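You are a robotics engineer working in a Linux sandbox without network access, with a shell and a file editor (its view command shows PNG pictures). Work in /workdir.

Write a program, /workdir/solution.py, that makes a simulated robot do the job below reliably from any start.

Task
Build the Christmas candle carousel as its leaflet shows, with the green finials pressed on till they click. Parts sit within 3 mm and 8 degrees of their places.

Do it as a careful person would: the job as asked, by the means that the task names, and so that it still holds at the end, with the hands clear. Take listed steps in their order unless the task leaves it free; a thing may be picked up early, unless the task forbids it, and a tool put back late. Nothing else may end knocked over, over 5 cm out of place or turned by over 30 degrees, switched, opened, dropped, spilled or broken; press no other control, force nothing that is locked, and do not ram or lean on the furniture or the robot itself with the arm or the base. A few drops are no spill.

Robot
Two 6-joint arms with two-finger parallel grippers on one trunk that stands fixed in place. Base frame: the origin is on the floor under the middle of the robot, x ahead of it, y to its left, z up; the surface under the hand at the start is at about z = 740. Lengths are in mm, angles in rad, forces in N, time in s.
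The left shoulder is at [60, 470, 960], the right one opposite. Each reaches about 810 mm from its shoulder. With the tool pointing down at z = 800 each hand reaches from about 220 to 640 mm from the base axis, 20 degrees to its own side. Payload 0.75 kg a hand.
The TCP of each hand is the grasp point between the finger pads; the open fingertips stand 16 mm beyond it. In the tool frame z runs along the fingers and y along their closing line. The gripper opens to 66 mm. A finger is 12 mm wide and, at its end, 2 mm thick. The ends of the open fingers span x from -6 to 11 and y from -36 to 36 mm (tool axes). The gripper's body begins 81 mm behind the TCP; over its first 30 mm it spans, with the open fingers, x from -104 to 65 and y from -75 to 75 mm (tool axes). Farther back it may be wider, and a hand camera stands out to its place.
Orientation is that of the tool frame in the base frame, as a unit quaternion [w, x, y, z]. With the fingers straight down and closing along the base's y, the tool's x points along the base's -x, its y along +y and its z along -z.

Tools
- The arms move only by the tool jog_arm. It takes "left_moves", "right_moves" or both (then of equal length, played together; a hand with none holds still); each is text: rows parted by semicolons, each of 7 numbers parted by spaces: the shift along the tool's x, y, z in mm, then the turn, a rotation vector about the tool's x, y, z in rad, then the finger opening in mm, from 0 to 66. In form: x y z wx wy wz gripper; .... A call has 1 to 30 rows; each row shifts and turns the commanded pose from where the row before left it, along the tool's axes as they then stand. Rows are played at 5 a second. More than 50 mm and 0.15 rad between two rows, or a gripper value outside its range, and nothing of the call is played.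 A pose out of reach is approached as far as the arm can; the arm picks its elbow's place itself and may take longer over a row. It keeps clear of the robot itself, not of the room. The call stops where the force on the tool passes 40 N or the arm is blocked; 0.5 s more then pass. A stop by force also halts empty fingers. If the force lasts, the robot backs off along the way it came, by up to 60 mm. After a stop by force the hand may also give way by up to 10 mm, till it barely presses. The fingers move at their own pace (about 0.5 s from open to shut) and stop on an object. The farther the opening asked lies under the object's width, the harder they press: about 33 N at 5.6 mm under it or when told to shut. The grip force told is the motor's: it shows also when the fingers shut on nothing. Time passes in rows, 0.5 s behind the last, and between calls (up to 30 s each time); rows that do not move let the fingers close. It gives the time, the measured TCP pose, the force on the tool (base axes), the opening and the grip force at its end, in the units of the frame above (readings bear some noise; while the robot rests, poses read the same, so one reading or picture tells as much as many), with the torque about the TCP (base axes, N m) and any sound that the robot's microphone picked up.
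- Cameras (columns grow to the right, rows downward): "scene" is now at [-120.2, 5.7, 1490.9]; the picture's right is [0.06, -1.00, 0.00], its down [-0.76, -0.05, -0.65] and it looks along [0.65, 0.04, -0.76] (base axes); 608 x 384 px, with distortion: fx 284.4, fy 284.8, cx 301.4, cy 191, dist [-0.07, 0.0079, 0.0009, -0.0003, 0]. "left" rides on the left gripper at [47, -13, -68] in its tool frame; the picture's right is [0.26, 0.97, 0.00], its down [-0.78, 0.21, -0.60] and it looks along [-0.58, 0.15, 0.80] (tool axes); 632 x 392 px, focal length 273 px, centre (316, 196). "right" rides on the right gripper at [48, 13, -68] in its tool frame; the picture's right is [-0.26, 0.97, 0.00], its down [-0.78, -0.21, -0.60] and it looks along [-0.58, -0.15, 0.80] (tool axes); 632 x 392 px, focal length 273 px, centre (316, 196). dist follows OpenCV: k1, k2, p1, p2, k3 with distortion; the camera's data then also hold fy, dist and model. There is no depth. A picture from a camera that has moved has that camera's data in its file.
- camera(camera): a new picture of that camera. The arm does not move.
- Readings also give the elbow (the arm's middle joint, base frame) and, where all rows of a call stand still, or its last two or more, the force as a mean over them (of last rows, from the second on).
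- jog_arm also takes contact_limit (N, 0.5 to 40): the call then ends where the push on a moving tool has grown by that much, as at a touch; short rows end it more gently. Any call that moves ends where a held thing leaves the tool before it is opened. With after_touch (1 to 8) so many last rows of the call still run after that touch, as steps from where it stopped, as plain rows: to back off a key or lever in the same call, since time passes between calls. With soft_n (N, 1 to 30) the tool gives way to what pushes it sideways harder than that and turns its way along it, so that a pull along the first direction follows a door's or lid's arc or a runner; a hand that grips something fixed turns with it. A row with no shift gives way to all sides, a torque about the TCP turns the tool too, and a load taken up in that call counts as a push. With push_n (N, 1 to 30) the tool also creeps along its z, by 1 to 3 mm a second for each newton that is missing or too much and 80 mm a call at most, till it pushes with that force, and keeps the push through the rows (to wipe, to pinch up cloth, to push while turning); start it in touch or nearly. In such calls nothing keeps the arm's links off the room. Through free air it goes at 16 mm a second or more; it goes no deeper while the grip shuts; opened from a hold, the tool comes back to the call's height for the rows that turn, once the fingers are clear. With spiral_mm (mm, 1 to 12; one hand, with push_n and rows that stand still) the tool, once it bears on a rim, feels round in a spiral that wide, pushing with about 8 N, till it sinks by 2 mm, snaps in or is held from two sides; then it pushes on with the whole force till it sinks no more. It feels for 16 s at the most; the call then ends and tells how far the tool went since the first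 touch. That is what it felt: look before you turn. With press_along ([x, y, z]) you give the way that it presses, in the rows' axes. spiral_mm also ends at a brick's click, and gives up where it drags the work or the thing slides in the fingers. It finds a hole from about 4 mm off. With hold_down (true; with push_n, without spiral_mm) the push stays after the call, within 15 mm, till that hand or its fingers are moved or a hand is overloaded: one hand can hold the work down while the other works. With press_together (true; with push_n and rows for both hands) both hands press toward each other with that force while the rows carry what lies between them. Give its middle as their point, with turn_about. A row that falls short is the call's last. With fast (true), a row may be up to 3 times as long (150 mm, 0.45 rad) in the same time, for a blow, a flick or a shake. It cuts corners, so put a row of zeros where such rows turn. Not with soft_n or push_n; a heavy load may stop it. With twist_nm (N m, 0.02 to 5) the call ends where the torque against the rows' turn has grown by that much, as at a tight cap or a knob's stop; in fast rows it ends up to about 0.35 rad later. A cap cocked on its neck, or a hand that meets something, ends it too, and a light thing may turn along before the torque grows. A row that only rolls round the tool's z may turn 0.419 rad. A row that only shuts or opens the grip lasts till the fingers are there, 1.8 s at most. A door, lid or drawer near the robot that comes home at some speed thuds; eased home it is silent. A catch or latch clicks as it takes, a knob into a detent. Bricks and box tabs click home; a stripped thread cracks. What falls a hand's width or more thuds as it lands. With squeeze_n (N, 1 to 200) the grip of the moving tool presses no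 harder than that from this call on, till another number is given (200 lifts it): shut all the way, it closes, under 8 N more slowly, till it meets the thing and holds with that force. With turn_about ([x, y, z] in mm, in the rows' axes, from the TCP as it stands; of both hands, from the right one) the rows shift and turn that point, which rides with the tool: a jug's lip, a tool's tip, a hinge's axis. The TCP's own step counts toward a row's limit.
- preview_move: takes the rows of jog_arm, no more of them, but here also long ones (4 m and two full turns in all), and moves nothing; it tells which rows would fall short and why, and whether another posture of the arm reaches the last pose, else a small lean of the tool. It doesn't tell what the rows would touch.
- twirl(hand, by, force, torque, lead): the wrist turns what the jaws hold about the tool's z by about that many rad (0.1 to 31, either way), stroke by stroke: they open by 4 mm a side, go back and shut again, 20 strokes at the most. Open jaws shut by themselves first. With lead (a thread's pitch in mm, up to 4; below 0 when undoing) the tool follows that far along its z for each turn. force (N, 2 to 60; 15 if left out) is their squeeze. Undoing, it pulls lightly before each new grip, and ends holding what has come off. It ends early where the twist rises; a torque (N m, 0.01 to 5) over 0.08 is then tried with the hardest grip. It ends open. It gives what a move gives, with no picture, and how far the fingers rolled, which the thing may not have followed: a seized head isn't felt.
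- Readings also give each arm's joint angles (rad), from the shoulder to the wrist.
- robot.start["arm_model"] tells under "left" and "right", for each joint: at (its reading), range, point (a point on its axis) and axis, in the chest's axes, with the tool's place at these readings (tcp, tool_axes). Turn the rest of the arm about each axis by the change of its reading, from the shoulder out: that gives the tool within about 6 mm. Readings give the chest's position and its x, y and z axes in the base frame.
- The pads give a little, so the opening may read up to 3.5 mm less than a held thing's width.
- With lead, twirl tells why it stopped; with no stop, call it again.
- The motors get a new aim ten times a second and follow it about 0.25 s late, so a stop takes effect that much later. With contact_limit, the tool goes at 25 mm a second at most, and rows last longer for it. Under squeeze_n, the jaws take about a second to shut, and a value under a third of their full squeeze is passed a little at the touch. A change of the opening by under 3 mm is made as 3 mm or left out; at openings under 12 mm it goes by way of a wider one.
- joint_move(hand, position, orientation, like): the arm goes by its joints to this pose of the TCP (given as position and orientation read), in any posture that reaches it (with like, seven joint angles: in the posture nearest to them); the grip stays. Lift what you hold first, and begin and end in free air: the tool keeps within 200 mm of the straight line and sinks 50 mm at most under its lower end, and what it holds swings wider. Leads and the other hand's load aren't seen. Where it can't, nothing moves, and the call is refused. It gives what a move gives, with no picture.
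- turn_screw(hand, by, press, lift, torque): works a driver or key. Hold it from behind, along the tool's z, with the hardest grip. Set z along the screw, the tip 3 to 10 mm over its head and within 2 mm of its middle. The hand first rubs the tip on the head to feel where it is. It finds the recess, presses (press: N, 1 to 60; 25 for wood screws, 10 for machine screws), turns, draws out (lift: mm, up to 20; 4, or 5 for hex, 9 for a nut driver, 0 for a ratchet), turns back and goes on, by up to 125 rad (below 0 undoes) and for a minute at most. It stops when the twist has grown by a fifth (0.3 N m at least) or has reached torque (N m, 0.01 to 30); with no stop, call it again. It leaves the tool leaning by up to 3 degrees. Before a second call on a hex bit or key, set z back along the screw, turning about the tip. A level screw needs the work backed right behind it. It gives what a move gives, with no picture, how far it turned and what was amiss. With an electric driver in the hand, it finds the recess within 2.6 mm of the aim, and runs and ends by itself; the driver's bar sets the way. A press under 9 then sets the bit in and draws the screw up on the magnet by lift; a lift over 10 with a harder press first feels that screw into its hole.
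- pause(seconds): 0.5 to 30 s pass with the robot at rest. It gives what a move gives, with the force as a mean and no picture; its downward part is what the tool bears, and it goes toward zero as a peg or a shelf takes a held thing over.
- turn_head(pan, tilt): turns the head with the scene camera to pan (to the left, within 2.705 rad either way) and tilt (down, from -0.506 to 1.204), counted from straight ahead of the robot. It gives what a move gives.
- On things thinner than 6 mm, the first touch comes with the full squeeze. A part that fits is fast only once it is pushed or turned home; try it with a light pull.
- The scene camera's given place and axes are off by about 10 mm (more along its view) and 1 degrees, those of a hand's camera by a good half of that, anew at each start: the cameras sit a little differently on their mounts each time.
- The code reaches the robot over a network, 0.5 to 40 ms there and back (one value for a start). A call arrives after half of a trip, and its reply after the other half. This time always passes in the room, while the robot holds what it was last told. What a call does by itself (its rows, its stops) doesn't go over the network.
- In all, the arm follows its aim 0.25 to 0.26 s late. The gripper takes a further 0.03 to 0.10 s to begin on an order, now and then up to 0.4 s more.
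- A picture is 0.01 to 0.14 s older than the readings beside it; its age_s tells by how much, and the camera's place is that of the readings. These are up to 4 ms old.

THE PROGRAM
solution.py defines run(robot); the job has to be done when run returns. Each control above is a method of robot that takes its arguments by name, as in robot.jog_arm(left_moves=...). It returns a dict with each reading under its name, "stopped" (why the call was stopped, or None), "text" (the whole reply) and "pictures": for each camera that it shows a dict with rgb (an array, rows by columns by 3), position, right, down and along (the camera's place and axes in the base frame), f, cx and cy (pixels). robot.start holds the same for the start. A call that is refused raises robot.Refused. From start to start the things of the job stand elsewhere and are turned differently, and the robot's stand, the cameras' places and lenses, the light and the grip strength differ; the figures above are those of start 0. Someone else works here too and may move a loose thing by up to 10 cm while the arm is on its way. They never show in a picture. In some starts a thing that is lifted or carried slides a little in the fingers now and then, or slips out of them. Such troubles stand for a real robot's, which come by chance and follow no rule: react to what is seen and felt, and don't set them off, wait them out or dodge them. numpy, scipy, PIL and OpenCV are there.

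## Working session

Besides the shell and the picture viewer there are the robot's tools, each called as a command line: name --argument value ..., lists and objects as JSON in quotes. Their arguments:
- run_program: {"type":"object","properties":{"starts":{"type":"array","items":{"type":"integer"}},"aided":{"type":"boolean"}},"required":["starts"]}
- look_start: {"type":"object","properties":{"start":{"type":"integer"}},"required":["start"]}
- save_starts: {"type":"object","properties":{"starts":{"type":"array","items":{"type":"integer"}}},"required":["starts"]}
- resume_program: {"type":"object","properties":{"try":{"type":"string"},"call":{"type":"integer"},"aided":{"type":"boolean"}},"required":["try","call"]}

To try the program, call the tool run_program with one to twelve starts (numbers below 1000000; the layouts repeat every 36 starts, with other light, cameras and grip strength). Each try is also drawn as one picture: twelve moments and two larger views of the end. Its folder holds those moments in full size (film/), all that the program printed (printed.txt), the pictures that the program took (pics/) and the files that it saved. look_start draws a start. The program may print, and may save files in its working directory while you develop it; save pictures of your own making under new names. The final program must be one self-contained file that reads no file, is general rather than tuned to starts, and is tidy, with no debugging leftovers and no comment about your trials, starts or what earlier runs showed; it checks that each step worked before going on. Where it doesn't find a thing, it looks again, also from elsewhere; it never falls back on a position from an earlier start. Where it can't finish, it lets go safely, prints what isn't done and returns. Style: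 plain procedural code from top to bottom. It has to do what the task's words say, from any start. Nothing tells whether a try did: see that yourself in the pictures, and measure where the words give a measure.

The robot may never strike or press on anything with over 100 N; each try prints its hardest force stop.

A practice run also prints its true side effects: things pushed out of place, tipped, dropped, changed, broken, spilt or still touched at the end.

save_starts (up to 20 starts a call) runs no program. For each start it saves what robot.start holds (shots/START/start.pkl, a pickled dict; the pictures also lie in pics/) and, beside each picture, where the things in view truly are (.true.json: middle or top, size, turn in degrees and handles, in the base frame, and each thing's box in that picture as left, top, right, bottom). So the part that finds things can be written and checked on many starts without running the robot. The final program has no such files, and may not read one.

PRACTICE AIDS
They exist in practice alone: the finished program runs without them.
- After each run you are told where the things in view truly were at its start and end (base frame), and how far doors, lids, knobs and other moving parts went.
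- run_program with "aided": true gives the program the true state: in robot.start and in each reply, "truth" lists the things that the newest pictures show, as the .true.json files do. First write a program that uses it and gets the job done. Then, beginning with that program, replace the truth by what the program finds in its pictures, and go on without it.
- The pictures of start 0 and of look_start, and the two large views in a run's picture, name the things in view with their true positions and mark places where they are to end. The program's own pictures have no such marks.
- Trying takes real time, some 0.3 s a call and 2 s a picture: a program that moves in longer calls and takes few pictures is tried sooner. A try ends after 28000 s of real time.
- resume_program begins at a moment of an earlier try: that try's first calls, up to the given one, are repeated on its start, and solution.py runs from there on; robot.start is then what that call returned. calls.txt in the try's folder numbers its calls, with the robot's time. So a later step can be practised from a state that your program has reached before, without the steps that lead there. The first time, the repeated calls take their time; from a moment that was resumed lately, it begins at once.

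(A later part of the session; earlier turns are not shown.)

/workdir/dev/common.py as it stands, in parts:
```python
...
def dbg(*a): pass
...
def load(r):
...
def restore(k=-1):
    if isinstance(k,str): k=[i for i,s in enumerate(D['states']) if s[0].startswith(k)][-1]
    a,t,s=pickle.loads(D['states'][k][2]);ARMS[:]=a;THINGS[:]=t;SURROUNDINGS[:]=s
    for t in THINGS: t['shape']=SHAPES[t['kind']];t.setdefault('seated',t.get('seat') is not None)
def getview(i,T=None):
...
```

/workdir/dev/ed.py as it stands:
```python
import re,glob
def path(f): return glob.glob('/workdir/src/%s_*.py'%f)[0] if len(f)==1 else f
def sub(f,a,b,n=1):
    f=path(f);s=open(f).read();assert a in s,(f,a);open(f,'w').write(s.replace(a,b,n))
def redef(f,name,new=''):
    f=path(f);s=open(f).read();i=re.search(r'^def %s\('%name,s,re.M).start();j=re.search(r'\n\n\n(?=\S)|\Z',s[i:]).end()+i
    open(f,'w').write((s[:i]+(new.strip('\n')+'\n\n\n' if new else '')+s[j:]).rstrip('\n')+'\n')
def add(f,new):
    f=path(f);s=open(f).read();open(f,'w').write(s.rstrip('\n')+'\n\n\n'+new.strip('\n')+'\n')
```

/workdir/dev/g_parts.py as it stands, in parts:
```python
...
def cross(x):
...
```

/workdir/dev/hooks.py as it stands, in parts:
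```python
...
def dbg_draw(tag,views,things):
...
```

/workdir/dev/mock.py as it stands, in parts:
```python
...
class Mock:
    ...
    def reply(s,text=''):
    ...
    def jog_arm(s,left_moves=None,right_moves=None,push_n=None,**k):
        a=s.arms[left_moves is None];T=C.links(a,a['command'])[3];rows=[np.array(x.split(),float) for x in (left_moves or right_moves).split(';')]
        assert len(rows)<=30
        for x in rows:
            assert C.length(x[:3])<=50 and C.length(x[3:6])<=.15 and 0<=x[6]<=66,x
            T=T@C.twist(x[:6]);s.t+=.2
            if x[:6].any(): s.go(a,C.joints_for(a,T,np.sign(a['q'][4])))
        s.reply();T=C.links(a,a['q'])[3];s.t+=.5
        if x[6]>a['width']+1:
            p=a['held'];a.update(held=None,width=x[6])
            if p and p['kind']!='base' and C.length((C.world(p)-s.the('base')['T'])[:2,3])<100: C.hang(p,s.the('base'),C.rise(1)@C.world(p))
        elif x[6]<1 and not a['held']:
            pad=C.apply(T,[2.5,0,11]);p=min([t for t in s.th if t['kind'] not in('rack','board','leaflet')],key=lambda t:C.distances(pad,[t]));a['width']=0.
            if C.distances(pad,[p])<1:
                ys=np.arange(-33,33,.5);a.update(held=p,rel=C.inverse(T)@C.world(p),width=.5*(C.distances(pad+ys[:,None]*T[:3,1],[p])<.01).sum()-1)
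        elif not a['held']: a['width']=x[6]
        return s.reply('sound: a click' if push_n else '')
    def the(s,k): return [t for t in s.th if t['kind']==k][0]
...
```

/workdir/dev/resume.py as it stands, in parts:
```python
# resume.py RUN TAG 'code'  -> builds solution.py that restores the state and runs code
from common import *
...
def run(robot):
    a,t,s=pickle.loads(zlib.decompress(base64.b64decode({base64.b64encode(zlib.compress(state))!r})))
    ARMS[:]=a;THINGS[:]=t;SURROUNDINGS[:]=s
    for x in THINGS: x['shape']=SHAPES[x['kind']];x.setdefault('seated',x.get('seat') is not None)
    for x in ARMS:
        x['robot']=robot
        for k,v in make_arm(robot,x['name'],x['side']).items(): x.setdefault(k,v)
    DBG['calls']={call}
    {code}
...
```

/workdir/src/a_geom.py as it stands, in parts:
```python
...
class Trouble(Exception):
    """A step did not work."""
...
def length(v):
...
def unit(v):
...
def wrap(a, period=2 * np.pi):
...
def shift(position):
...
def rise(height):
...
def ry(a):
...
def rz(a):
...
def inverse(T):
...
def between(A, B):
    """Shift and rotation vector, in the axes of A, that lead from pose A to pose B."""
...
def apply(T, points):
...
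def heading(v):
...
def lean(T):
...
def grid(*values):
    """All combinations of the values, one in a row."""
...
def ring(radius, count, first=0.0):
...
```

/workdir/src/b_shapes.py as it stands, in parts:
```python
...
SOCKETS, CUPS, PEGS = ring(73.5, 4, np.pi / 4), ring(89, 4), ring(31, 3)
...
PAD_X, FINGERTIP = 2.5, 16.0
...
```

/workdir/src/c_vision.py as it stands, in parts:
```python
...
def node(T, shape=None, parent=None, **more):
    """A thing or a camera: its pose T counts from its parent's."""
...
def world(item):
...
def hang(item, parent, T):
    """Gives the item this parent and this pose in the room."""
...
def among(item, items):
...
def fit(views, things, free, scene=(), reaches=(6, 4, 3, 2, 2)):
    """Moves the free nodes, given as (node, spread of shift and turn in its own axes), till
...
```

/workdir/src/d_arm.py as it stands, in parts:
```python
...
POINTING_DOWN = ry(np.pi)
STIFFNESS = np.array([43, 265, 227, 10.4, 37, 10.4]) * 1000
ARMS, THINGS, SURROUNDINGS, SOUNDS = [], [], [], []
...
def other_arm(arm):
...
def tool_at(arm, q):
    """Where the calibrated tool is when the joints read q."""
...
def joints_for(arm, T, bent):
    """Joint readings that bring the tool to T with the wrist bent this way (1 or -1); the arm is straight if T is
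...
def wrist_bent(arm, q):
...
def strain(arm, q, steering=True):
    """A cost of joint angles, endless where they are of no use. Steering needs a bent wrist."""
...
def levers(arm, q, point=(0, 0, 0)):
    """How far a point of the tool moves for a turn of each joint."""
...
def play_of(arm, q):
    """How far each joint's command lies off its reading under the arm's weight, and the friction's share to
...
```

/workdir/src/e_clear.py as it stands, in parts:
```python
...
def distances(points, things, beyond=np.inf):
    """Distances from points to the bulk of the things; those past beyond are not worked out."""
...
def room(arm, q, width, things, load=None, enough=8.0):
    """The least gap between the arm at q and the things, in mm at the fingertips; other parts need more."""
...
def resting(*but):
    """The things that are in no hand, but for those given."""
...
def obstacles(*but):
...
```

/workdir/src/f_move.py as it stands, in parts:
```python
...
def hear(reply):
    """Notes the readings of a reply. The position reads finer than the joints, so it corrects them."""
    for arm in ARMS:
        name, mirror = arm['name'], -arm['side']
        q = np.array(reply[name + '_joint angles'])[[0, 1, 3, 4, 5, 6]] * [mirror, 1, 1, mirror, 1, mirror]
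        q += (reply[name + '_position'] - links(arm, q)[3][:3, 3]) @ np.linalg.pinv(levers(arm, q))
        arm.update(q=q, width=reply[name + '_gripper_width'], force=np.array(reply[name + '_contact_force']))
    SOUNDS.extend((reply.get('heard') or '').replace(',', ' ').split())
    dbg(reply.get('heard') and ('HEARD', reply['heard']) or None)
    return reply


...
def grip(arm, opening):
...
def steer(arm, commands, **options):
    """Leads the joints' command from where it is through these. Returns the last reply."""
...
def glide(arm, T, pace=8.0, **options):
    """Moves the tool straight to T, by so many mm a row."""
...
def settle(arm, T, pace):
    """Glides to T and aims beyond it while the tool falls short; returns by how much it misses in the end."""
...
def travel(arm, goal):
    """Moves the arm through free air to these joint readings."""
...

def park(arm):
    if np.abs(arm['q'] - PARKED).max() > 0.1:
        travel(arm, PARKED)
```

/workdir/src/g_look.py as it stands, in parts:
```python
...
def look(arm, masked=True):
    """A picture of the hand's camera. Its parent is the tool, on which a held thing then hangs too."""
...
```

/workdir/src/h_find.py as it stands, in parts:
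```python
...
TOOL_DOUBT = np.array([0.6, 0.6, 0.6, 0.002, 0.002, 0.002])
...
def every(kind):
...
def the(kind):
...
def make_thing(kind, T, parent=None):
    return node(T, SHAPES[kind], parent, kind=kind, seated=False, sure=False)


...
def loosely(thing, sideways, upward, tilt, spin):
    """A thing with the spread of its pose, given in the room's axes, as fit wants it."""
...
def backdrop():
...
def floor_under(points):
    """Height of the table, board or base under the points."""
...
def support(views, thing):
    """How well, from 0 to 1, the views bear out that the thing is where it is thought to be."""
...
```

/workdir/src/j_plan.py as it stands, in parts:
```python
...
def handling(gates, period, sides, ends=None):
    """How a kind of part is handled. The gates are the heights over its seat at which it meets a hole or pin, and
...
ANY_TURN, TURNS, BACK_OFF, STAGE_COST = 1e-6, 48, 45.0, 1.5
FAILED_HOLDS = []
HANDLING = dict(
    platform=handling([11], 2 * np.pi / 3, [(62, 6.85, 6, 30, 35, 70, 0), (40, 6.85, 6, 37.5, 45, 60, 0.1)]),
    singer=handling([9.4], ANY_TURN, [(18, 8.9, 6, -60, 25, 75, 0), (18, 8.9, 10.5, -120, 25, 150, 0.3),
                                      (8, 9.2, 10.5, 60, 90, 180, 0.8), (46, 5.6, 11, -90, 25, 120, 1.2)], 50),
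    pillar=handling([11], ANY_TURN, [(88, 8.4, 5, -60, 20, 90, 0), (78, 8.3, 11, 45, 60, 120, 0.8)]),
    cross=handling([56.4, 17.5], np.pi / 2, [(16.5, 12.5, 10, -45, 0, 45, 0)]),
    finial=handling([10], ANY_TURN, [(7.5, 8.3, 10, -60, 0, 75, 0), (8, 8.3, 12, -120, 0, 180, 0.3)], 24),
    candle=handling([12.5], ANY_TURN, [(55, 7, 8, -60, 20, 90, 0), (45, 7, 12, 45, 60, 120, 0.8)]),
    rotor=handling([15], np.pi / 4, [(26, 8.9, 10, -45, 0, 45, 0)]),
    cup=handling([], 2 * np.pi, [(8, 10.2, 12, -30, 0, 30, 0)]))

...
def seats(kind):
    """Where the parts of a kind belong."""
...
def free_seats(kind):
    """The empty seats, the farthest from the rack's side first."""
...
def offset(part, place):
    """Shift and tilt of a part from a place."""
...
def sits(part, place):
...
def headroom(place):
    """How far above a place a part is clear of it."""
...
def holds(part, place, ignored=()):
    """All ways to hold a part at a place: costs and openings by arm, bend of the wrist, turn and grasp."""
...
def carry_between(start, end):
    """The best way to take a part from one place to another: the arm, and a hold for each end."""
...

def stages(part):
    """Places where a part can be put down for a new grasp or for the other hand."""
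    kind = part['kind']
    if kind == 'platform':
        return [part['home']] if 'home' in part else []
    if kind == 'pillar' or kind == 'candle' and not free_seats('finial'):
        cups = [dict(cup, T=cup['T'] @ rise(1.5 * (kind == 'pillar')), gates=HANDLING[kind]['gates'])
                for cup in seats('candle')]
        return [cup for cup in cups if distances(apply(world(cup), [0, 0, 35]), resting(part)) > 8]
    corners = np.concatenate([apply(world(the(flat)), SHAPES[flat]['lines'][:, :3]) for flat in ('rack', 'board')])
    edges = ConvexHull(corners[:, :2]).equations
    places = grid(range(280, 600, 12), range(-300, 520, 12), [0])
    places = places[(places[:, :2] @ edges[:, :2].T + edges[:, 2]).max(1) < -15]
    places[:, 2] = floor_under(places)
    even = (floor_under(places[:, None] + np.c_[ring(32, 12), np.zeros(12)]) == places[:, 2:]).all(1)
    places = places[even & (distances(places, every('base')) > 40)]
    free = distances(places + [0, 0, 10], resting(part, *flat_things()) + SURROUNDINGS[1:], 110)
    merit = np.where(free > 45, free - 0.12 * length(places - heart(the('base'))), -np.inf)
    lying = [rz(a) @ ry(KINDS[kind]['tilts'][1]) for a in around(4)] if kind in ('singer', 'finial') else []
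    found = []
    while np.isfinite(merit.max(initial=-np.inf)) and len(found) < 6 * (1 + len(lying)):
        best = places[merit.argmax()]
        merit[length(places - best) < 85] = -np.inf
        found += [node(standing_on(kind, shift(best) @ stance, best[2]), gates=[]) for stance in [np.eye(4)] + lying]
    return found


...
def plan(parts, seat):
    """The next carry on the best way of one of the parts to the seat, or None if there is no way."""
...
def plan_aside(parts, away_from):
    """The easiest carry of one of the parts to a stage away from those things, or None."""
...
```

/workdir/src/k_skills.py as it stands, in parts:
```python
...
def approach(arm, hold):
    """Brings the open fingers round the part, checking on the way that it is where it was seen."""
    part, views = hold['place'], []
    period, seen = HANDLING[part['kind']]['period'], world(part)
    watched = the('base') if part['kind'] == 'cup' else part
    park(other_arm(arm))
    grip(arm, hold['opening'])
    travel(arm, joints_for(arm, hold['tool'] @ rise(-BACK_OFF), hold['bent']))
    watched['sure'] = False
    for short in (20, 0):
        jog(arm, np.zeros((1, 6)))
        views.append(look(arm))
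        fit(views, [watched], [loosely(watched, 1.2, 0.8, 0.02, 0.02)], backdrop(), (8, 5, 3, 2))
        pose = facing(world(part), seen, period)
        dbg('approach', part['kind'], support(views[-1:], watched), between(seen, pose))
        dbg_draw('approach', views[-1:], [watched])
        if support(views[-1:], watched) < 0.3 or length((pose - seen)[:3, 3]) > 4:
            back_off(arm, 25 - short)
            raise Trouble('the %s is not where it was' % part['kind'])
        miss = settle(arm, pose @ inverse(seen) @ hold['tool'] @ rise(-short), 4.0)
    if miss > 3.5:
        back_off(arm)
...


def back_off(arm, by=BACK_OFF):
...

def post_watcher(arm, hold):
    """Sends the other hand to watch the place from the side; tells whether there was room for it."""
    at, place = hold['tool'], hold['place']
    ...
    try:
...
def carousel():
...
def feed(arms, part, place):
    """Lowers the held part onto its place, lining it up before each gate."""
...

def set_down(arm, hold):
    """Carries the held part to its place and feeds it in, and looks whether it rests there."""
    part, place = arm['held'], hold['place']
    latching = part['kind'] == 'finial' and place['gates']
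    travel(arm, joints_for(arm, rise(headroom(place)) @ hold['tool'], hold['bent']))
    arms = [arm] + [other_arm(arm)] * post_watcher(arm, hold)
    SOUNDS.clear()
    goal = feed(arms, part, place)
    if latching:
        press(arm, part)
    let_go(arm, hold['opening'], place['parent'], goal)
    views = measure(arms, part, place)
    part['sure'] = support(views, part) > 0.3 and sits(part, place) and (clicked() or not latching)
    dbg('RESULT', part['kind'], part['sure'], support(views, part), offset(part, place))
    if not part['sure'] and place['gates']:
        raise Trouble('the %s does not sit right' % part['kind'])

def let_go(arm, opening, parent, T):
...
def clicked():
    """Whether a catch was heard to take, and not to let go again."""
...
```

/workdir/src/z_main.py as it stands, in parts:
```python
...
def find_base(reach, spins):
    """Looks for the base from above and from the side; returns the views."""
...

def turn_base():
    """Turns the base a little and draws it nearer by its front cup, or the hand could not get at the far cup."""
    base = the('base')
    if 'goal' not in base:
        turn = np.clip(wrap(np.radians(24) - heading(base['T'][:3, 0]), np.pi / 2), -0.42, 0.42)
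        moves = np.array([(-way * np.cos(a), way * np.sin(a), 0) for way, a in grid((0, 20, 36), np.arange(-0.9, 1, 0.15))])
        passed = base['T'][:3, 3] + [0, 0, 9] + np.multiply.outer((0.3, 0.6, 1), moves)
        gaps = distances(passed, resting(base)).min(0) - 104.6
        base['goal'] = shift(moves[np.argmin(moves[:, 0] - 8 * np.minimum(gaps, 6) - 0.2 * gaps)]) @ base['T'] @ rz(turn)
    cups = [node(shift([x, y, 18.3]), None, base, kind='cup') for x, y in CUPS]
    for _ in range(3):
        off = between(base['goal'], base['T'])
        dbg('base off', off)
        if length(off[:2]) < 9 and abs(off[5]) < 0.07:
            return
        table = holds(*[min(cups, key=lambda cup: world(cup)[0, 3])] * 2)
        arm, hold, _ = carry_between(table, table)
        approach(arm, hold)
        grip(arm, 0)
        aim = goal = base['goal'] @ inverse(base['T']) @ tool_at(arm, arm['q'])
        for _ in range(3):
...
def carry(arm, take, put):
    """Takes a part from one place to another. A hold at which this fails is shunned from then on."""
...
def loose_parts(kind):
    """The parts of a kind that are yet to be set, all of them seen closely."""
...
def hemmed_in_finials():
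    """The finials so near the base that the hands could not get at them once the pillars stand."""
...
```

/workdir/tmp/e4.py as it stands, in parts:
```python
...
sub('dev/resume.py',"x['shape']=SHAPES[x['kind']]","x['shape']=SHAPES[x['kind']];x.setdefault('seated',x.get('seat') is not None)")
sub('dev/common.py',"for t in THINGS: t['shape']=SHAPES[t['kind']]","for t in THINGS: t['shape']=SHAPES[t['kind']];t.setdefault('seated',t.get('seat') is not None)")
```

```bash
cd /workdir/dev && export OMP_NUM_THREADS=1 && cat > t_knob.py <<'E'
from common import *
D=load('22_0');restore()
HANDLING['knob']=handling([],ANY_TURN,[(23.4,0,16,-7.5,0,7.5,0),(30.8,0,6,74,74,74,0),(30.8,0,6,-70,-70,-70,0)])
b=the('base');T0=b['T'].copy();print(T0[:3,3],np.degrees(heading(T0[:3,0])))
L=[t for t in THINGS if t['parent'] is None]
for x,y in grid((395,450,505),(-46,0,35,70,113)):
    d=np.array([x,y,0])-b['T'][:3,3]*[1,1,0]
    for t in L: t['T']=shift(d)@t['T']
    out=[]
    for f in every('finial'):
        k=node(np.eye(4),None,f,kind='knob');out.append(' '.join('%3.1f'%v for v in holds(k,k,[f])['least'].min(0)[0]))
    print(x,y,' | '.join(out))
E
python3 t_knob.py
```

```text
[445.57 108.5  739.77] 23.666809345336823
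395.0 -46.0 0.3 inf 0.2 0.3 0.3 | 0.3 0.9 0.1 0.3 0.2 | 0.1 0.1 0.1 0.3 0.2 | 0.2 0.1 0.1 0.4 0.4
395.0 0.0 0.2 0.1 0.1 0.3 0.2 | 1.0 inf inf 0.4 0.3 | 0.1 0.1 0.1 0.3 0.2 | 0.2 0.1 0.1 0.4 0.4
395.0 35.0 0.1 0.1 0.1 0.3 0.2 | inf inf inf 0.3 0.3 | 0.2 0.1 0.1 0.3 0.2 | 0.1 0.1 0.1 0.3 0.3
395.0 70.0 0.1 0.1 0.1 0.3 0.2 | 0.7 inf 0.5 0.3 0.3 | 0.3 0.7 0.1 0.3 0.2 | 0.1 0.1 0.1 0.3 0.3
395.0 113.0 0.1 0.1 0.1 0.3 0.2 | 0.2 0.6 0.1 0.3 0.3 | 0.2 0.1 0.1 0.3 0.3 | 0.1 0.1 0.1 0.3 0.2
450.0 -46.0 inf inf inf 0.4 0.3 | inf inf inf 0.4 0.3 | 0.1 0.1 0.1 0.3 0.2 | 0.3 0.6 0.1 0.3 0.3
450.0 0.0 0.4 inf 0.2 0.3 0.3 | inf inf inf 0.4 0.3 | 0.2 0.2 0.1 0.3 0.2 | 0.2 0.3 0.1 0.3 0.3
450.0 35.0 0.2 0.4 0.1 0.3 0.3 | inf inf inf 0.4 0.3 | 0.3 inf 0.1 0.3 0.2 | 0.2 0.1 0.1 0.3 0.2
450.0 70.0 0.2 0.1 0.1 0.3 0.2 | inf inf inf 0.4 0.3 | 0.8 inf 0.7 0.4 0.3 | 0.1 0.1 0.1 0.3 0.2
450.0 113.0 0.1 0.1 0.1 0.3 0.2 | 1.3 inf inf 0.4 0.3 | 0.3 0.6 0.1 0.3 0.2 | 0.1 0.1 0.1 0.3 0.2
505.0 -46.0 inf inf inf 0.4 0.3 | inf inf inf 0.4 0.3 | 0.2 0.4 0.1 0.4 0.2 | 0.8 inf 0.7 0.3 0.3
505.0 0.0 inf inf inf 0.4 0.3 | inf inf inf 0.4 0.3 | 0.5 inf 0.3 0.3 0.3 | 0.6 inf 0.4 0.3 0.2
505.0 35.0 0.9 inf inf 0.4 0.3 | inf inf inf 0.4 0.3 | inf inf inf 0.4 0.3 | 0.2 0.6 0.1 0.3 0.2
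505.0 70.0 0.4 inf 0.2 0.3 0.3 | inf inf inf 0.4 0.3 | inf inf inf 0.4 0.3 | 0.2 0.1 0.1 0.3 0.2
505.0 113.0 0.2 0.4 0.1 0.3 0.2 | inf inf inf 0.8 0.8 | 1.0 inf inf 0.4 0.3 | 0.1 0.1 0.1 0.3 0.2
```

```bash
cd /workdir/dev && export OMP_NUM_THREADS=1 && python3 - <<'E'
from ed import *
sub('d',"STIFFNESS = np.array([43, 265, 227, 10.4, 37, 10.4]) * 1000","GIVE = np.array([0, 5, 2.5, 15, 9.5, 0]) * 1e-6  # rad for each N mm on a joint")
redef('j','handling','''
def handling(gates, period, sides):
    """How a kind of part is handled. The gates are the heights over its seat at which it meets a hole or pin, and
    it fits again after a turn by the period. It is taken by its sides at (height, half width, how far the TCP stays
    short of its axis, least, best and most degrees between fingers and axis, cost)."""
    grasps = [(rise(height) @ ry(-np.radians(tilt)), short, 2 * radius, cost + abs(tilt - best) / 120)
              for height, radius, short, least, best, most, cost in sides for tilt in np.arange(least, most + 1, 7.5)]
    places, short, widths, costs = map(np.array, zip(*grasps))
    return dict(gates=gates, period=period, widths=widths, costs=costs,
                grasps=places @ POINTING_DOWN @ shift([-PAD_X, 0, 0]) @ rise(-short))
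''')
sub('j',"120, 1.2)], 50)","120, 1.2)])")
sub('j',"180, 0.3)], 24)","180, 0.3)])")
sub('j',"    cup=handling([], 2 * np.pi, [(8, 10.2, 12, -30, 0, 30, 0)]))","""    cup=handling([], 2 * np.pi, [(8, 10.2, 12, -30, 0, 30, 0)]),
    lump=handling([], 2 * np.pi, [(6.5, half, 12, -30, 0, 30, half / 40) for half in (9, 12, 19, 25)]),
    knob=handling([], ANY_TURN, [(30.8, 0, 6, 74, 74, 74, 0), (30.8, 0, 6, -70, -70, -70, 0.2), (23.4, 0, 16, 0, 0, 0, 0.6)]))""")
sub('j',"def stages(part):",'''def easiest(handles, extra=0, ignored=()):
    """The arm and the hold that take one of these handles most easily, each with its extra cost."""
    tables = [holds(handle, handle, ignored) for handle in handles]
    costs = np.array([table['least'].min() for table in tables]) + extra
    if np.isinf(costs.min()):
        raise Trouble('the hands cannot get at the %s' % handles[0]['parent']['kind'])
    return carry_between(*[tables[costs.argmin()]] * 2)[:2]


def stages(part):''')
add('j','''
def plan_drag(part):
    """The arm, the hold and the motion that draw a lying part away from what it touches."""
    middle = apply(world(part), part['shape']['middle'])
    floor = floor_under(middle)
    arm, hold = easiest([node(inverse(world(part)) @ shift([*middle[:2] + aside, floor]), None, part, kind='lump')
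                         for aside in np.r_[[(0, 0)], ring(4, 6)]], [0] + [0.7] * 6)
    near = [thing for thing in obstacles(part) if distances(np.r_[middle[:2], floor - 3], [thing]) > 0]
    moves = np.concatenate([np.c_[ring(way, 24), np.zeros(24)] for way in (1, 20, 40, 60)])
    passed = np.multiply.outer(np.linspace(0, 1, 7), moves)
    gaps = distances(middle + passed, near, 45)
    q = joints_for(arm, shift(passed) @ hold['tool'], hold['bent'])
    fine = ((room(arm, q, hold['opening'], near) > 0) & np.isfinite(strain(arm, q)) & (gaps > min(gaps[0, 0], 25) - 2)
            & (floor_under(middle + 1.5 * passed) == floor))
    cost = strain(arm, q[-1], steering=False) * 5 + 0.1 * length(moves) - gaps[-1]
    dbg('drag', part['kind'], middle, moves[np.where(fine.all(0), cost, np.inf).argmin()], fine.all(0).sum())
    return arm, hold, shift(moves[np.where(fine.all(0), cost, np.inf).argmin()])
''')
sub('k',"watched = the('base') if part['kind'] == 'cup' else part","watched = part if among(part, THINGS) else part['parent']")
sub('k',"def post_watcher(",'''def drag(arm, hold, motion):
    """Grips a thing and slides it over what it rests on."""
    approach(arm, hold)
    grip(arm, 0)
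    aim = goal = motion @ tool_at(arm, arm['q'])
    for _ in range(3):
        glide(arm, aim, 4.0)
        miss = between(tool_at(arm, arm['q']), goal)
        dbg('  drag miss', miss, arm['width'])
        aim = shift(np.clip(0.6 * goal[:3, :3] @ miss[:3], -3, 3) * [1, 1, 0]) @ aim
    thing = hold['place']['parent']
    hang(thing, None, motion @ world(thing))
    grip(arm, hold['opening'])
    back_off(arm)


def post_watcher(''')
redef('k','measure','''
def in_hand(part):
    """A held part with the spread of its pose, as fit wants it: it turns most easily between the pads."""
    back = part['T'][:3, :3].T
    axes = np.block([[back, back @ np.cross(np.eye(3), part['T'][:3, 3] - [PAD_X, 0, 10]).T], [0 * back, back]])
    return part, axes @ np.diag(np.square([2, 1, 2, 0.03, 0.08, 0.03])) @ axes.T


def find_in_hand(views, part):
    """Finds how a part lies in the fingers after it has slid."""
    start, pads = part['T'], shift([PAD_X, 0, 10])
    trials = [(support(views, part) + 0.05, start)]
    for x, z, a in grid((-6, 0, 6), (-6, 0, 6), np.arange(-0.6, 0.7, 0.2)):
        part['T'] = pads @ ry(a) @ inverse(pads) @ shift([x, 0, z]) @ start
        fit(views, [part], [in_hand(part)], backdrop(), (9, 6, 3))
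        trials.append((support(views, part), part['T']))
    part['T'] = max(trials, key=lambda trial: trial[0])[1]
    dbg('in hand', trials[0][0] - 0.05, support(views, part), between(start, part['T']))


def measure(arms, part, place):
    """Fits the part and the place where it is to go to new pictures from these arms, the working one first."""
    views = [look(arm) for arm in arms]
    tools, held = [view['parent'] for view in views], arms[0]['held'] is part
    others = [thing for thing in carousel() if thing is not part]
    first = part['T']
    for attempt in range(4):
        before = part['T']
        free = [(tool, TOOL_DOUBT) for tool in tools] + [loosely(the('base'), 2, 0.1, 0.001, 0.02)]
        free += [loosely(thing, 0.6, 0.4, 0.006, 0.1) for thing in others if thing['kind'] in ('platform', 'pillar', 'cross')]
        free += [in_hand(part) if held else loosely(part, 2, 2, 0.04, 0.1)]
        fit(views, [part, tools[0]] + others, free, backdrop(), (9, 6, 4, 3, 2))
        if held and attempt == 0 and support(views, part) < 0.5:
            find_in_hand(views, part)
        if length((part['T'] - before)[:3, 3]) < 1.2:
            break
    arms[0]['trim'] = tools[0]['T'] @ inverse(tool_at(arms[0], arms[0]['q'])) @ arms[0]['trim']
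    dbg('measure', part['kind'], attempt, support(views, part), 'base', the('base')['share'], 'shift', between(first, part['T']), 'off', offset(part, place), 'F', arms[0]['force'])
    dbg_draw('measure', views, [part] + carousel())
    return views
''')
redef('k','set_down','''
def set_down(arm, hold):
    """Carries the held part to its place and feeds it in, and looks whether it rests there."""
    part, place = arm['held'], hold['place']
    travel(arm, joints_for(arm, rise(headroom(place)) @ hold['tool'], hold['bent']))
    arms = [arm] + [other_arm(arm)] * post_watcher(arm, hold)
    SOUNDS.clear()
    let_go(arm, hold['opening'], place['parent'], feed(arms, part, place))
    views = measure(arms, part, place)
    if part['kind'] == 'finial' and place['gates'] and support(views, part) > 0.3 and not clicked():
        views = press_home(part, place)
    part['sure'] = support(views, part) > 0.3 and sits(part, place)
    dbg('RESULT', part['kind'], part['sure'], support(views, part), offset(part, place))
    if not part['sure'] and place['gates']:
        raise Trouble('the %s does not sit right' % part['kind'])
''')
redef('k','press','''
def press(arm, T, point):
    """Pushes straight down with a point of the tool at T, ever harder, till it clicks. Each joint is sent as far
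    beyond its place as it gives under the push, so that the hand does not wander off sideways."""
    aim, bent = T, wrist_bent(arm, arm['q'])
    for push in range(0, 34, 3):
        q = joints_for(arm, aim, bent)
        arms = -levers(arm, q, point)[:, 2]
        sag, friction = play_of(arm, q)
        steer(arm, [q + sag + push * arms * GIVE + friction * np.clip(arms / 50, -1, 1)])
        drift = apply(tool_at(arm, arm['q']), point) - apply(T, point)
        dbg('  press', push, drift, arm['force'], between(T, tool_at(arm, arm['q']))[3:] * 1e3)
        aim = shift(-drift * [0.6, 0.6, 0]) @ aim
        if clicked() or arm['command'] is None or length(drift) > 9:
            break


def press_home(finial, place):
    """Lays the fingers on a finial's top and presses it home; returns a view of it."""
    knob = node(np.eye(4), None, place, kind='knob')
    arm, hold = easiest([knob], 0, [finial])
    FAILED_HOLDS[-1] = hold['tool']
    park(other_arm(arm))
    grip(arm, 4)
    travel(arm, joints_for(arm, rise(headroom(knob)) @ hold['tool'], hold['bent']))
    top = apply(world(place), [0, 0, 24])
    measure([arm], finial, place)
    T = shift((apply(world(finial), [0, 0, 24]) - top) * [1, 1, 0]) @ hold['tool']
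    settle(arm, rise(5) @ T, 4.0)
    press(arm, T, apply(inverse(hold['tool']), top))
    glide(arm, rise(headroom(knob)) @ T, 4.0)
    if not clicked():
        raise Trouble('the finial did not click')
    return measure([arm], finial, place)
''')
sub('j',"raise Trouble('the hands cannot get at the %s' % handles[0]['parent']['kind'])","raise Trouble('there is no room for the hand')")
sub('f',"def park(arm):",'''def get_clear(arm):
    """Draws the hand a short way straight out from among the things, if it is that near them."""
    if room(arm, arm['q'], arm['width'], obstacles(), arm['held']) < 4:
        T, up = tool_at(arm, arm['q']), np.array([0, 0, 1])
        ways = unit([up, -T[:3, 2], up - T[:3, 2], arm['shoulder'] - T[:3, 3]])
        q = joints_for(arm, shift(np.multiply.outer(range(4, 41, 4), ways)) @ T, wrist_bent(arm, arm['q']))
        gaps = room(arm, q, arm['width'], obstacles(), arm['held']) - np.isinf(strain(arm, q, steering=False))
        dbg('get clear', arm['name'], gaps.sum(0))
        glide(arm, shift(40 * ways[gaps.sum(0).argmax()]) @ T, 4.0)


def park(arm):''')
redef('z','turn_base','''
def turn_base():
    """Turns the base a little and draws it nearer by a cup, or the hand could not get at the far cup."""
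    base = the('base')
    if 'goal' not in base:
        turn = np.clip(wrap(np.radians(24) - heading(base['T'][:3, 0]), np.pi / 2), -0.42, 0.42)
        moves = np.array([(-way * np.cos(a), way * np.sin(a), 0) for way, a in grid((0, 20, 36), np.arange(-0.9, 1, 0.15))])
        passed = base['T'][:3, 3] + [0, 0, 9] + np.multiply.outer((0.3, 0.6, 1), moves)
        gaps = distances(passed, resting(base)).min(0) - 104.6
        base['goal'] = shift(moves[np.argmin(moves[:, 0] - 8 * np.minimum(gaps, 6) - 0.2 * gaps)]) @ base['T'] @ rz(turn)
    cups = [node(shift([x, y, 18.3]), None, base, kind='cup') for x, y in CUPS]
    for _ in range(3):
        off = between(base['goal'], base['T'])
        dbg('base off', off)
        if length(off[:2]) < 9 and abs(off[5]) < 0.07:
            return
        ways = np.array([length(((base['goal'] - base['T']) @ cup['T'])[:3, 3]) for cup in cups])
        drag(*easiest(cups, -3 * ways / ways.max()), base['goal'] @ inverse(base['T']))
        find_base(45, np.arange(-0.45, 0.2, 0.05))
''')
redef('z','advance','''
def draw_out(parts):
    """Draws one of the parts that lie too near something to be taken into the open; tells whether it did."""
    for part in sorted(parts, key=lambda part: part['drags']):
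        if part['drags'] < 3 and lean(world(part)) > 0.4:
            try:
                chosen = plan_drag(part)
            except Trouble:
                continue
            part['drags'] += 1
            drag(*chosen)
            return True
    return False


def advance(kind):
    """Makes one move that brings a part of this kind nearer to its seat."""
    if kind == 'pillar' and len(free_seats(kind)) == 4:
        finials = hemmed_in_finials()
        aside = plan_aside(finials, seats('pillar'))
        if aside:
            carry(*aside)
        if aside or draw_out(finials):
            return
    parts, seat = loose_parts(kind), free_seats(kind)[0]
    chosen = plan(parts, seat)
    if chosen is None and draw_out(parts):
        return
    chosen = chosen or next(filter(None, map(plan_clearing, parts)), None)
    if chosen is None:
        for part in parts:
            part['sure'] = False
        raise Trouble('there is no way to set a %s' % kind)
    arm, take, put = chosen
    carry(arm, take, put)
    take['place']['seated'] = put['place'] is seat
''')
sub('h',"seated=False, sure=False)","seated=False, sure=False, drags=0)")
sub('z',"""    for arm in ARMS:
        park(arm)


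def undone""","""    for arm in ARMS:
        get_clear(arm)
        park(arm)


def undone""")
sub('resume.py',"x.setdefault('seated',x.get('seat') is not None)","x.setdefault('drags',0)")
sub('common.py',"t.setdefault('seated',t.get('seat') is not None)","t.setdefault('drags',0)")
sub('mock.py',"        return s.reply('sound: a click' if push_n else '')","""        r=s.reply()
        if x[6]==4 and C.distances(C.apply(T,[2.5,0,6]),[t for t in s.th if t['kind']=='finial'])<5: r['heard']='snap'
        return r""")
E
time python3 mock.py 21_5 fast; cd ..; X="measure\|approach\|settle\|SAVE\|plan\|gripped\|inspect" W=140 ./lg 0_5 | grep -v "RESULT.*True" | tail -70
```

```text
Trouble: there is no way to set a finial
[c753 v215] END calls 753 robot s 824.00 real 210.21 cpu 210.58
[c521 v157] hold knob right at [377. -55. 881.] lean 0 grasp 0 alpha 74 bent 1 open 16.00 cost 0.34
[c521 v157] hold knob right at [377. -55. 881.] lean 0 grasp 0 alpha 74 bent 1 open 16.00 cost 0.34
[c527 v158] press 0 [0.12 -0.07 0.01] [0 0 0] [0.39 -0.03 1.82]
[c528 v158] HEARD snap
[c528 v158] press 3 [-0.33 -1.04 -5.45] [0 0 0] [-3.25 5.56 10.85]
[c530 v159] hold lump left at [451. 381. 740.] lean 0 grasp 12 alpha 7 bent 1 open 40.00 cost 1.54
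[c530 v159] hold lump left at [451. 381. 740.] lean 0 grasp 12 alpha 7 bent 1 open 40.00 cost 1.54
[c530 v159] drag finial [452.8 377.26 747.29] [0. 1. 0.] 26
[c541 v161] drag miss [-0.01 0.01 0.05 0. -0. 0.] 23.50
[c542 v161] drag miss [-0. 0. 0.05 0. 0. 0.] 23.50
[c543 v161] drag miss [-0.01 0. 0.05 0. 0. 0.] 23.50
[c552 v163] track finial [(0.88), (0.88)] [454.91 377.96 747.45] by [0.11 -0.14 -0.38]
[c552 v163] examine finial [454.92 377.96 747.46] 96.24 0.88 moved [0.12 -0.18 -0.45]
[c552 v163] hold lump left at [455. 382. 740.] lean 0 grasp 23 alpha 8 bent 1 open 54.00 cost 1.82
[c552 v163] hold lump left at [455. 382. 740.] lean 0 grasp 23 alpha 8 bent 1 open 54.00 cost 1.82
[c552 v163] drag finial [452.96 378.33 747.24] [10. 17.32 0.] 32
[c564 v165] drag miss [-0.01 0.04 -0.01 -0. -0. -0.] 23.50
[c565 v165] drag miss [-0.01 0.04 -0.01 -0. -0. -0.] 23.50
[c566 v165] drag miss [0.01 -0.06 -0.05 0. 0. -0.] 23.50
[c575 v167] track finial [(0.88), (0.88)] [464.84 395.15 747.38] by [-0.16 0.21 -0.45]
[c575 v167] examine finial [464.85 395.13 747.42] 99.16 0.89 moved [-0.13 0.21 -0.55]
[c575 v167] hold lump left at [463. 395. 740.] lean 0 grasp 14 alpha 8 bent 1 open 40.00 cost 1.61
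[c575 v167] hold lump left at [463. 395. 740.] lean 0 grasp 14 alpha 8 bent 1 open 40.00 cost 1.61
[c575 v167] drag finial [462.91 395.5 747.11] [-0.5 0.87 0.] 28
[c586 v169] drag miss [0.01 -0.01 0.05 -0. -0. 0.] 24.50
[c587 v169] drag miss [0.01 -0. 0.05 -0. -0. -0.] 24.50
[c588 v169] drag miss [0.01 -0. 0.05 -0. -0. -0.] 24.50
[c597 v171] track finial [(0.89), (0.89)] [464.33 396.02 747.44] by [-0.18 0.43 -0.64]
[c597 v171] examine finial [464.34 396.03 747.43] 99.24 0.89 moved [-0.15 0.43 -0.72]
[c597 v171] clearing []
[c597 v171] clearing [('candle', array([433., 339., 782.]))]
[c597 v171] hold candle left at [433. 339. 747.] lean 1 grasp 10 alpha 15 bent 1 open 30.00 cost 0.13
[c597 v171] hold candle left at [280. -108. 740.] lean 0 grasp 10 alpha 15 bent 1 open 30.00 cost 0.10
[c619 v177] down [0.02 -0.03 -0.98] [0 0 0]
[c623 v179] hold finial left at [474. 394. 749.] lean 99 grasp 23 alpha 90 bent 1 open 21.60 cost 4.54
[c623 v179] hold finial left at [340. 204. 768.] lean 99 grasp 23 alpha 90 bent 1 open 32.60 cost 1.32
[c646 v185] down [0.05 -0.04 -0.99] [0 0 0]
[c650 v187] hold finial left at [340. 204. 767.] lean 99 grasp 15 alpha 53 bent 1 open 32.60 cost 1.49
[c650 v187] hold finial left at [429. 82. 881.] lean 0 grasp 15 alpha 52 bent 1 open 32.60 cost 0.82
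[c675 v195] down [0.01 -0.04 -1.01] [0 0 0]
[c679 v197] hold knob left at [429. 82. 881.] lean 0 grasp 0 alpha 74 bent -1 open 16.00 cost 0.36
[c679 v197] hold knob left at [429. 82. 881.] lean 0 grasp 0 alpha 74 bent -1 open 16.00 cost 0.36
[c686 v198] press 0 [-0.33 0.16 -1.09] [0 0 0] [0.65 5.54 -0.7]
[c687 v198] HEARD snap
[c687 v198] press 3 [-1.11 0.96 -6.37] [0 0 0] [0.83 16.26 -1.17]
[c689 v199] clearing []
[c689 v199] TROUBLE there is no way to set a finial
[c697 v201] track base [(0.91), (0.92)] [402.96 13.39 757.53] by [-0.1 -0.19 0.01]
[c705 v203] track finial [(0.87), (0.88)] [467.65 136.65 746.01] by [-0.12 -0.33 -0.97]
[c705 v203] examine finial [467.63 136.65 745.98] 94.55 0.88 moved [-0.14 -0.12 -0.35]
[c705 v203] clearing []
[c705 v203] TROUBLE there is no way to set a finial
[c713 v205] track base [(0.91), (0.91)] [403.04 13.47 757.6] by [0.06 0.05 0.08]
[c721 v207] track finial [(0.89), (0.9)] [467.59 136.59 745.9] by [-0.05 -0.07 -0.18]
[c721 v207] examine finial [467.58 136.6 745.88] 94.35 0.89 moved [-0.05 -0.05 -0.1]
[c721 v207] clearing []
[c721 v207] TROUBLE there is no way to set a finial
[c729 v209] track base [(0.91), (0.91)] [402.99 13.42 757.58] by [-0.04 -0.04 -0.02]
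[c737 v211] track finial [(0.88), (0.88)] [467.64 136.67 745.98] by [0.07 0.02 0.06]
[c737 v211] examine finial [467.66 136.65 745.98] 94.46 0.87 moved [0.07 0.05 0.09]
[c737 v211] clearing []
[c737 v211] TROUBLE there is no way to set a finial
[c745 v213] track base [(0.91), (0.91)] [403. 13.47 757.6] by [0.01 0.03 0.02]
[c753 v215] track finial [(0.89), (0.89)] [467.62 136.64 745.95] by [-0.03 -0.03 -0.08]
[c753 v215] examine finial [467.62 136.61 745.91] 94.17 0.89 moved [-0.04 -0.04 -0.06]
[c753 v215] clearing []
[c753 v215] TROUBLE there is no way to set a finial
[c753 v215] Traceback (most recent call last):
Trouble: there is no way to set a finial
[c753 v215] END calls 753 robot s 824.00 real 210.21 cpu 210.58
real	3m30.790s
user	3m23.605s
sys	0m7.177s
```

```bash
cd /workdir/dev && export OMP_NUM_THREADS=1 && python3 - <<'E'
from ed import *
sub('z',"len(free_seats(kind)) == 4:","len(free_seats(kind)) == 2:")
E
grep "SAVE" ../runs/021_start16/log.txt | tr '\n' ' '; python3 resume.py 21_16 s9
```

```text
[c130 v36] SAVE surveyed [c130 v36] SAVE found [c130 v36] SAVE s0 [c188 v52] SAVE s1 [c240 v68] SAVE s2 [c271 v78] SAVE s3 [c301 v88] SAVE s4 [c362 v106] SAVE s5 [c394 v116] SAVE s6 [c427 v126] SAVE s7 [c461 v136] SAVE s8 [c504 v152] SAVE s9 [c541 v162] SAVE s10 [c579 v172] SAVE s11 [c625 v186] SAVE s12 [c671 v200] SAVE s13 [c718 v214] SAVE s14 [c784 v232] SAVE s15 [c815 v240] SAVE s16 [c850 v250] SAVE end 2026 lines
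/workdir/runs/021_start16 call 504
```

resume_program --try "021_start16" --call 504

```text
start 16: the program ran to its end; ended at 1039 s after 318 calls; force stops 1, the hardest at 40 N; side effects: none; picture: runs/023_start16/film.png
truly, at the start (base frame, mm): turned pillar middle [586.0, 386.0, 811.0], turned -90.0 degrees; carousel candle middle [532.0, 386.0, 782.0], turned -90.0 degrees; turned pillar middle [586.0, 332.0, 811.0], turned -90.0 degrees; carousel candle middle [532.0, 332.0, 782.0], turned -90.0 degrees; turned pillar middle [586.0, 278.0, 811.0], turned -90.0 degrees; carousel candle middle [532.0, 278.0, 782.0], turned -90.0 degrees; turned pillar middle [586.0, 224.0, 811.0], turned -90.0 degrees; carousel candle middle [532.0, 224.0, 782.0], turned -90.0 degrees; carol singer middle [431.0, 249.0, 783.0], turned 3.0 degrees; carol singer middle [478.0, 305.0, 783.0], turned -90.0 degrees; carol singer middle [444.0, 293.0, 783.0], turned -173.0 degrees; carousel platform middle [575.0, -159.0, 831.0], turned -87.0 degrees; red top cross middle [371.0, -199.0, 769.0], turned -110.0 degrees; wooden rotor middle [574.0, -313.0, 776.0], turned 180.0 degrees; green finial middle [351.0, 371.0, 748.0], turned 127.0 degrees; green finial middle [401.0, 220.0, 766.0], turned 74.0 degrees
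truly, at the end (base frame, mm): turned pillar middle [521.0, 120.0, 827.0], turned -114.0 degrees; carousel candle middle [532.0, 386.0, 782.0], turned -90.0 degrees; turned pillar middle [429.0, 77.0, 827.0], turned -118.0 degrees; carousel candle middle [532.0, 332.0, 782.0], turned -90.0 degrees; turned pillar middle [489.0, -7.0, 825.0], turned -112.0 degrees; carousel candle middle [532.0, 278.0, 782.0], turned -90.0 degrees; turned pillar middle [578.0, 41.0, 825.0], turned 142.0 degrees; carousel candle middle [532.0, 224.0, 782.0], turned -90.0 degrees; carol singer middle [507.0, 25.0, 807.0], turned -29.0 degrees; carol singer middle [475.0, 66.0, 807.0], turned -146.0 degrees; carol singer middle [527.0, 75.0, 804.0], turned 32.0 degrees; carousel platform middle [505.0, 58.0, 847.0], turned 8.0 degrees; red top cross middle [507.0, 60.0, 884.0], turned 28.0 degrees; wooden rotor middle [574.0, -313.0, 776.0], turned 180.0 degrees; green finial middle [488.0, 4.0, 892.0], turned 159.0 degrees; green finial middle [578.0, 38.0, 892.0], turned 89.0 degrees
<run_path>.Trouble: there is no way to set a pillar
[c822 v99] END calls 822 robot s 1039.10 real 926.59 cpu 145.53
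```

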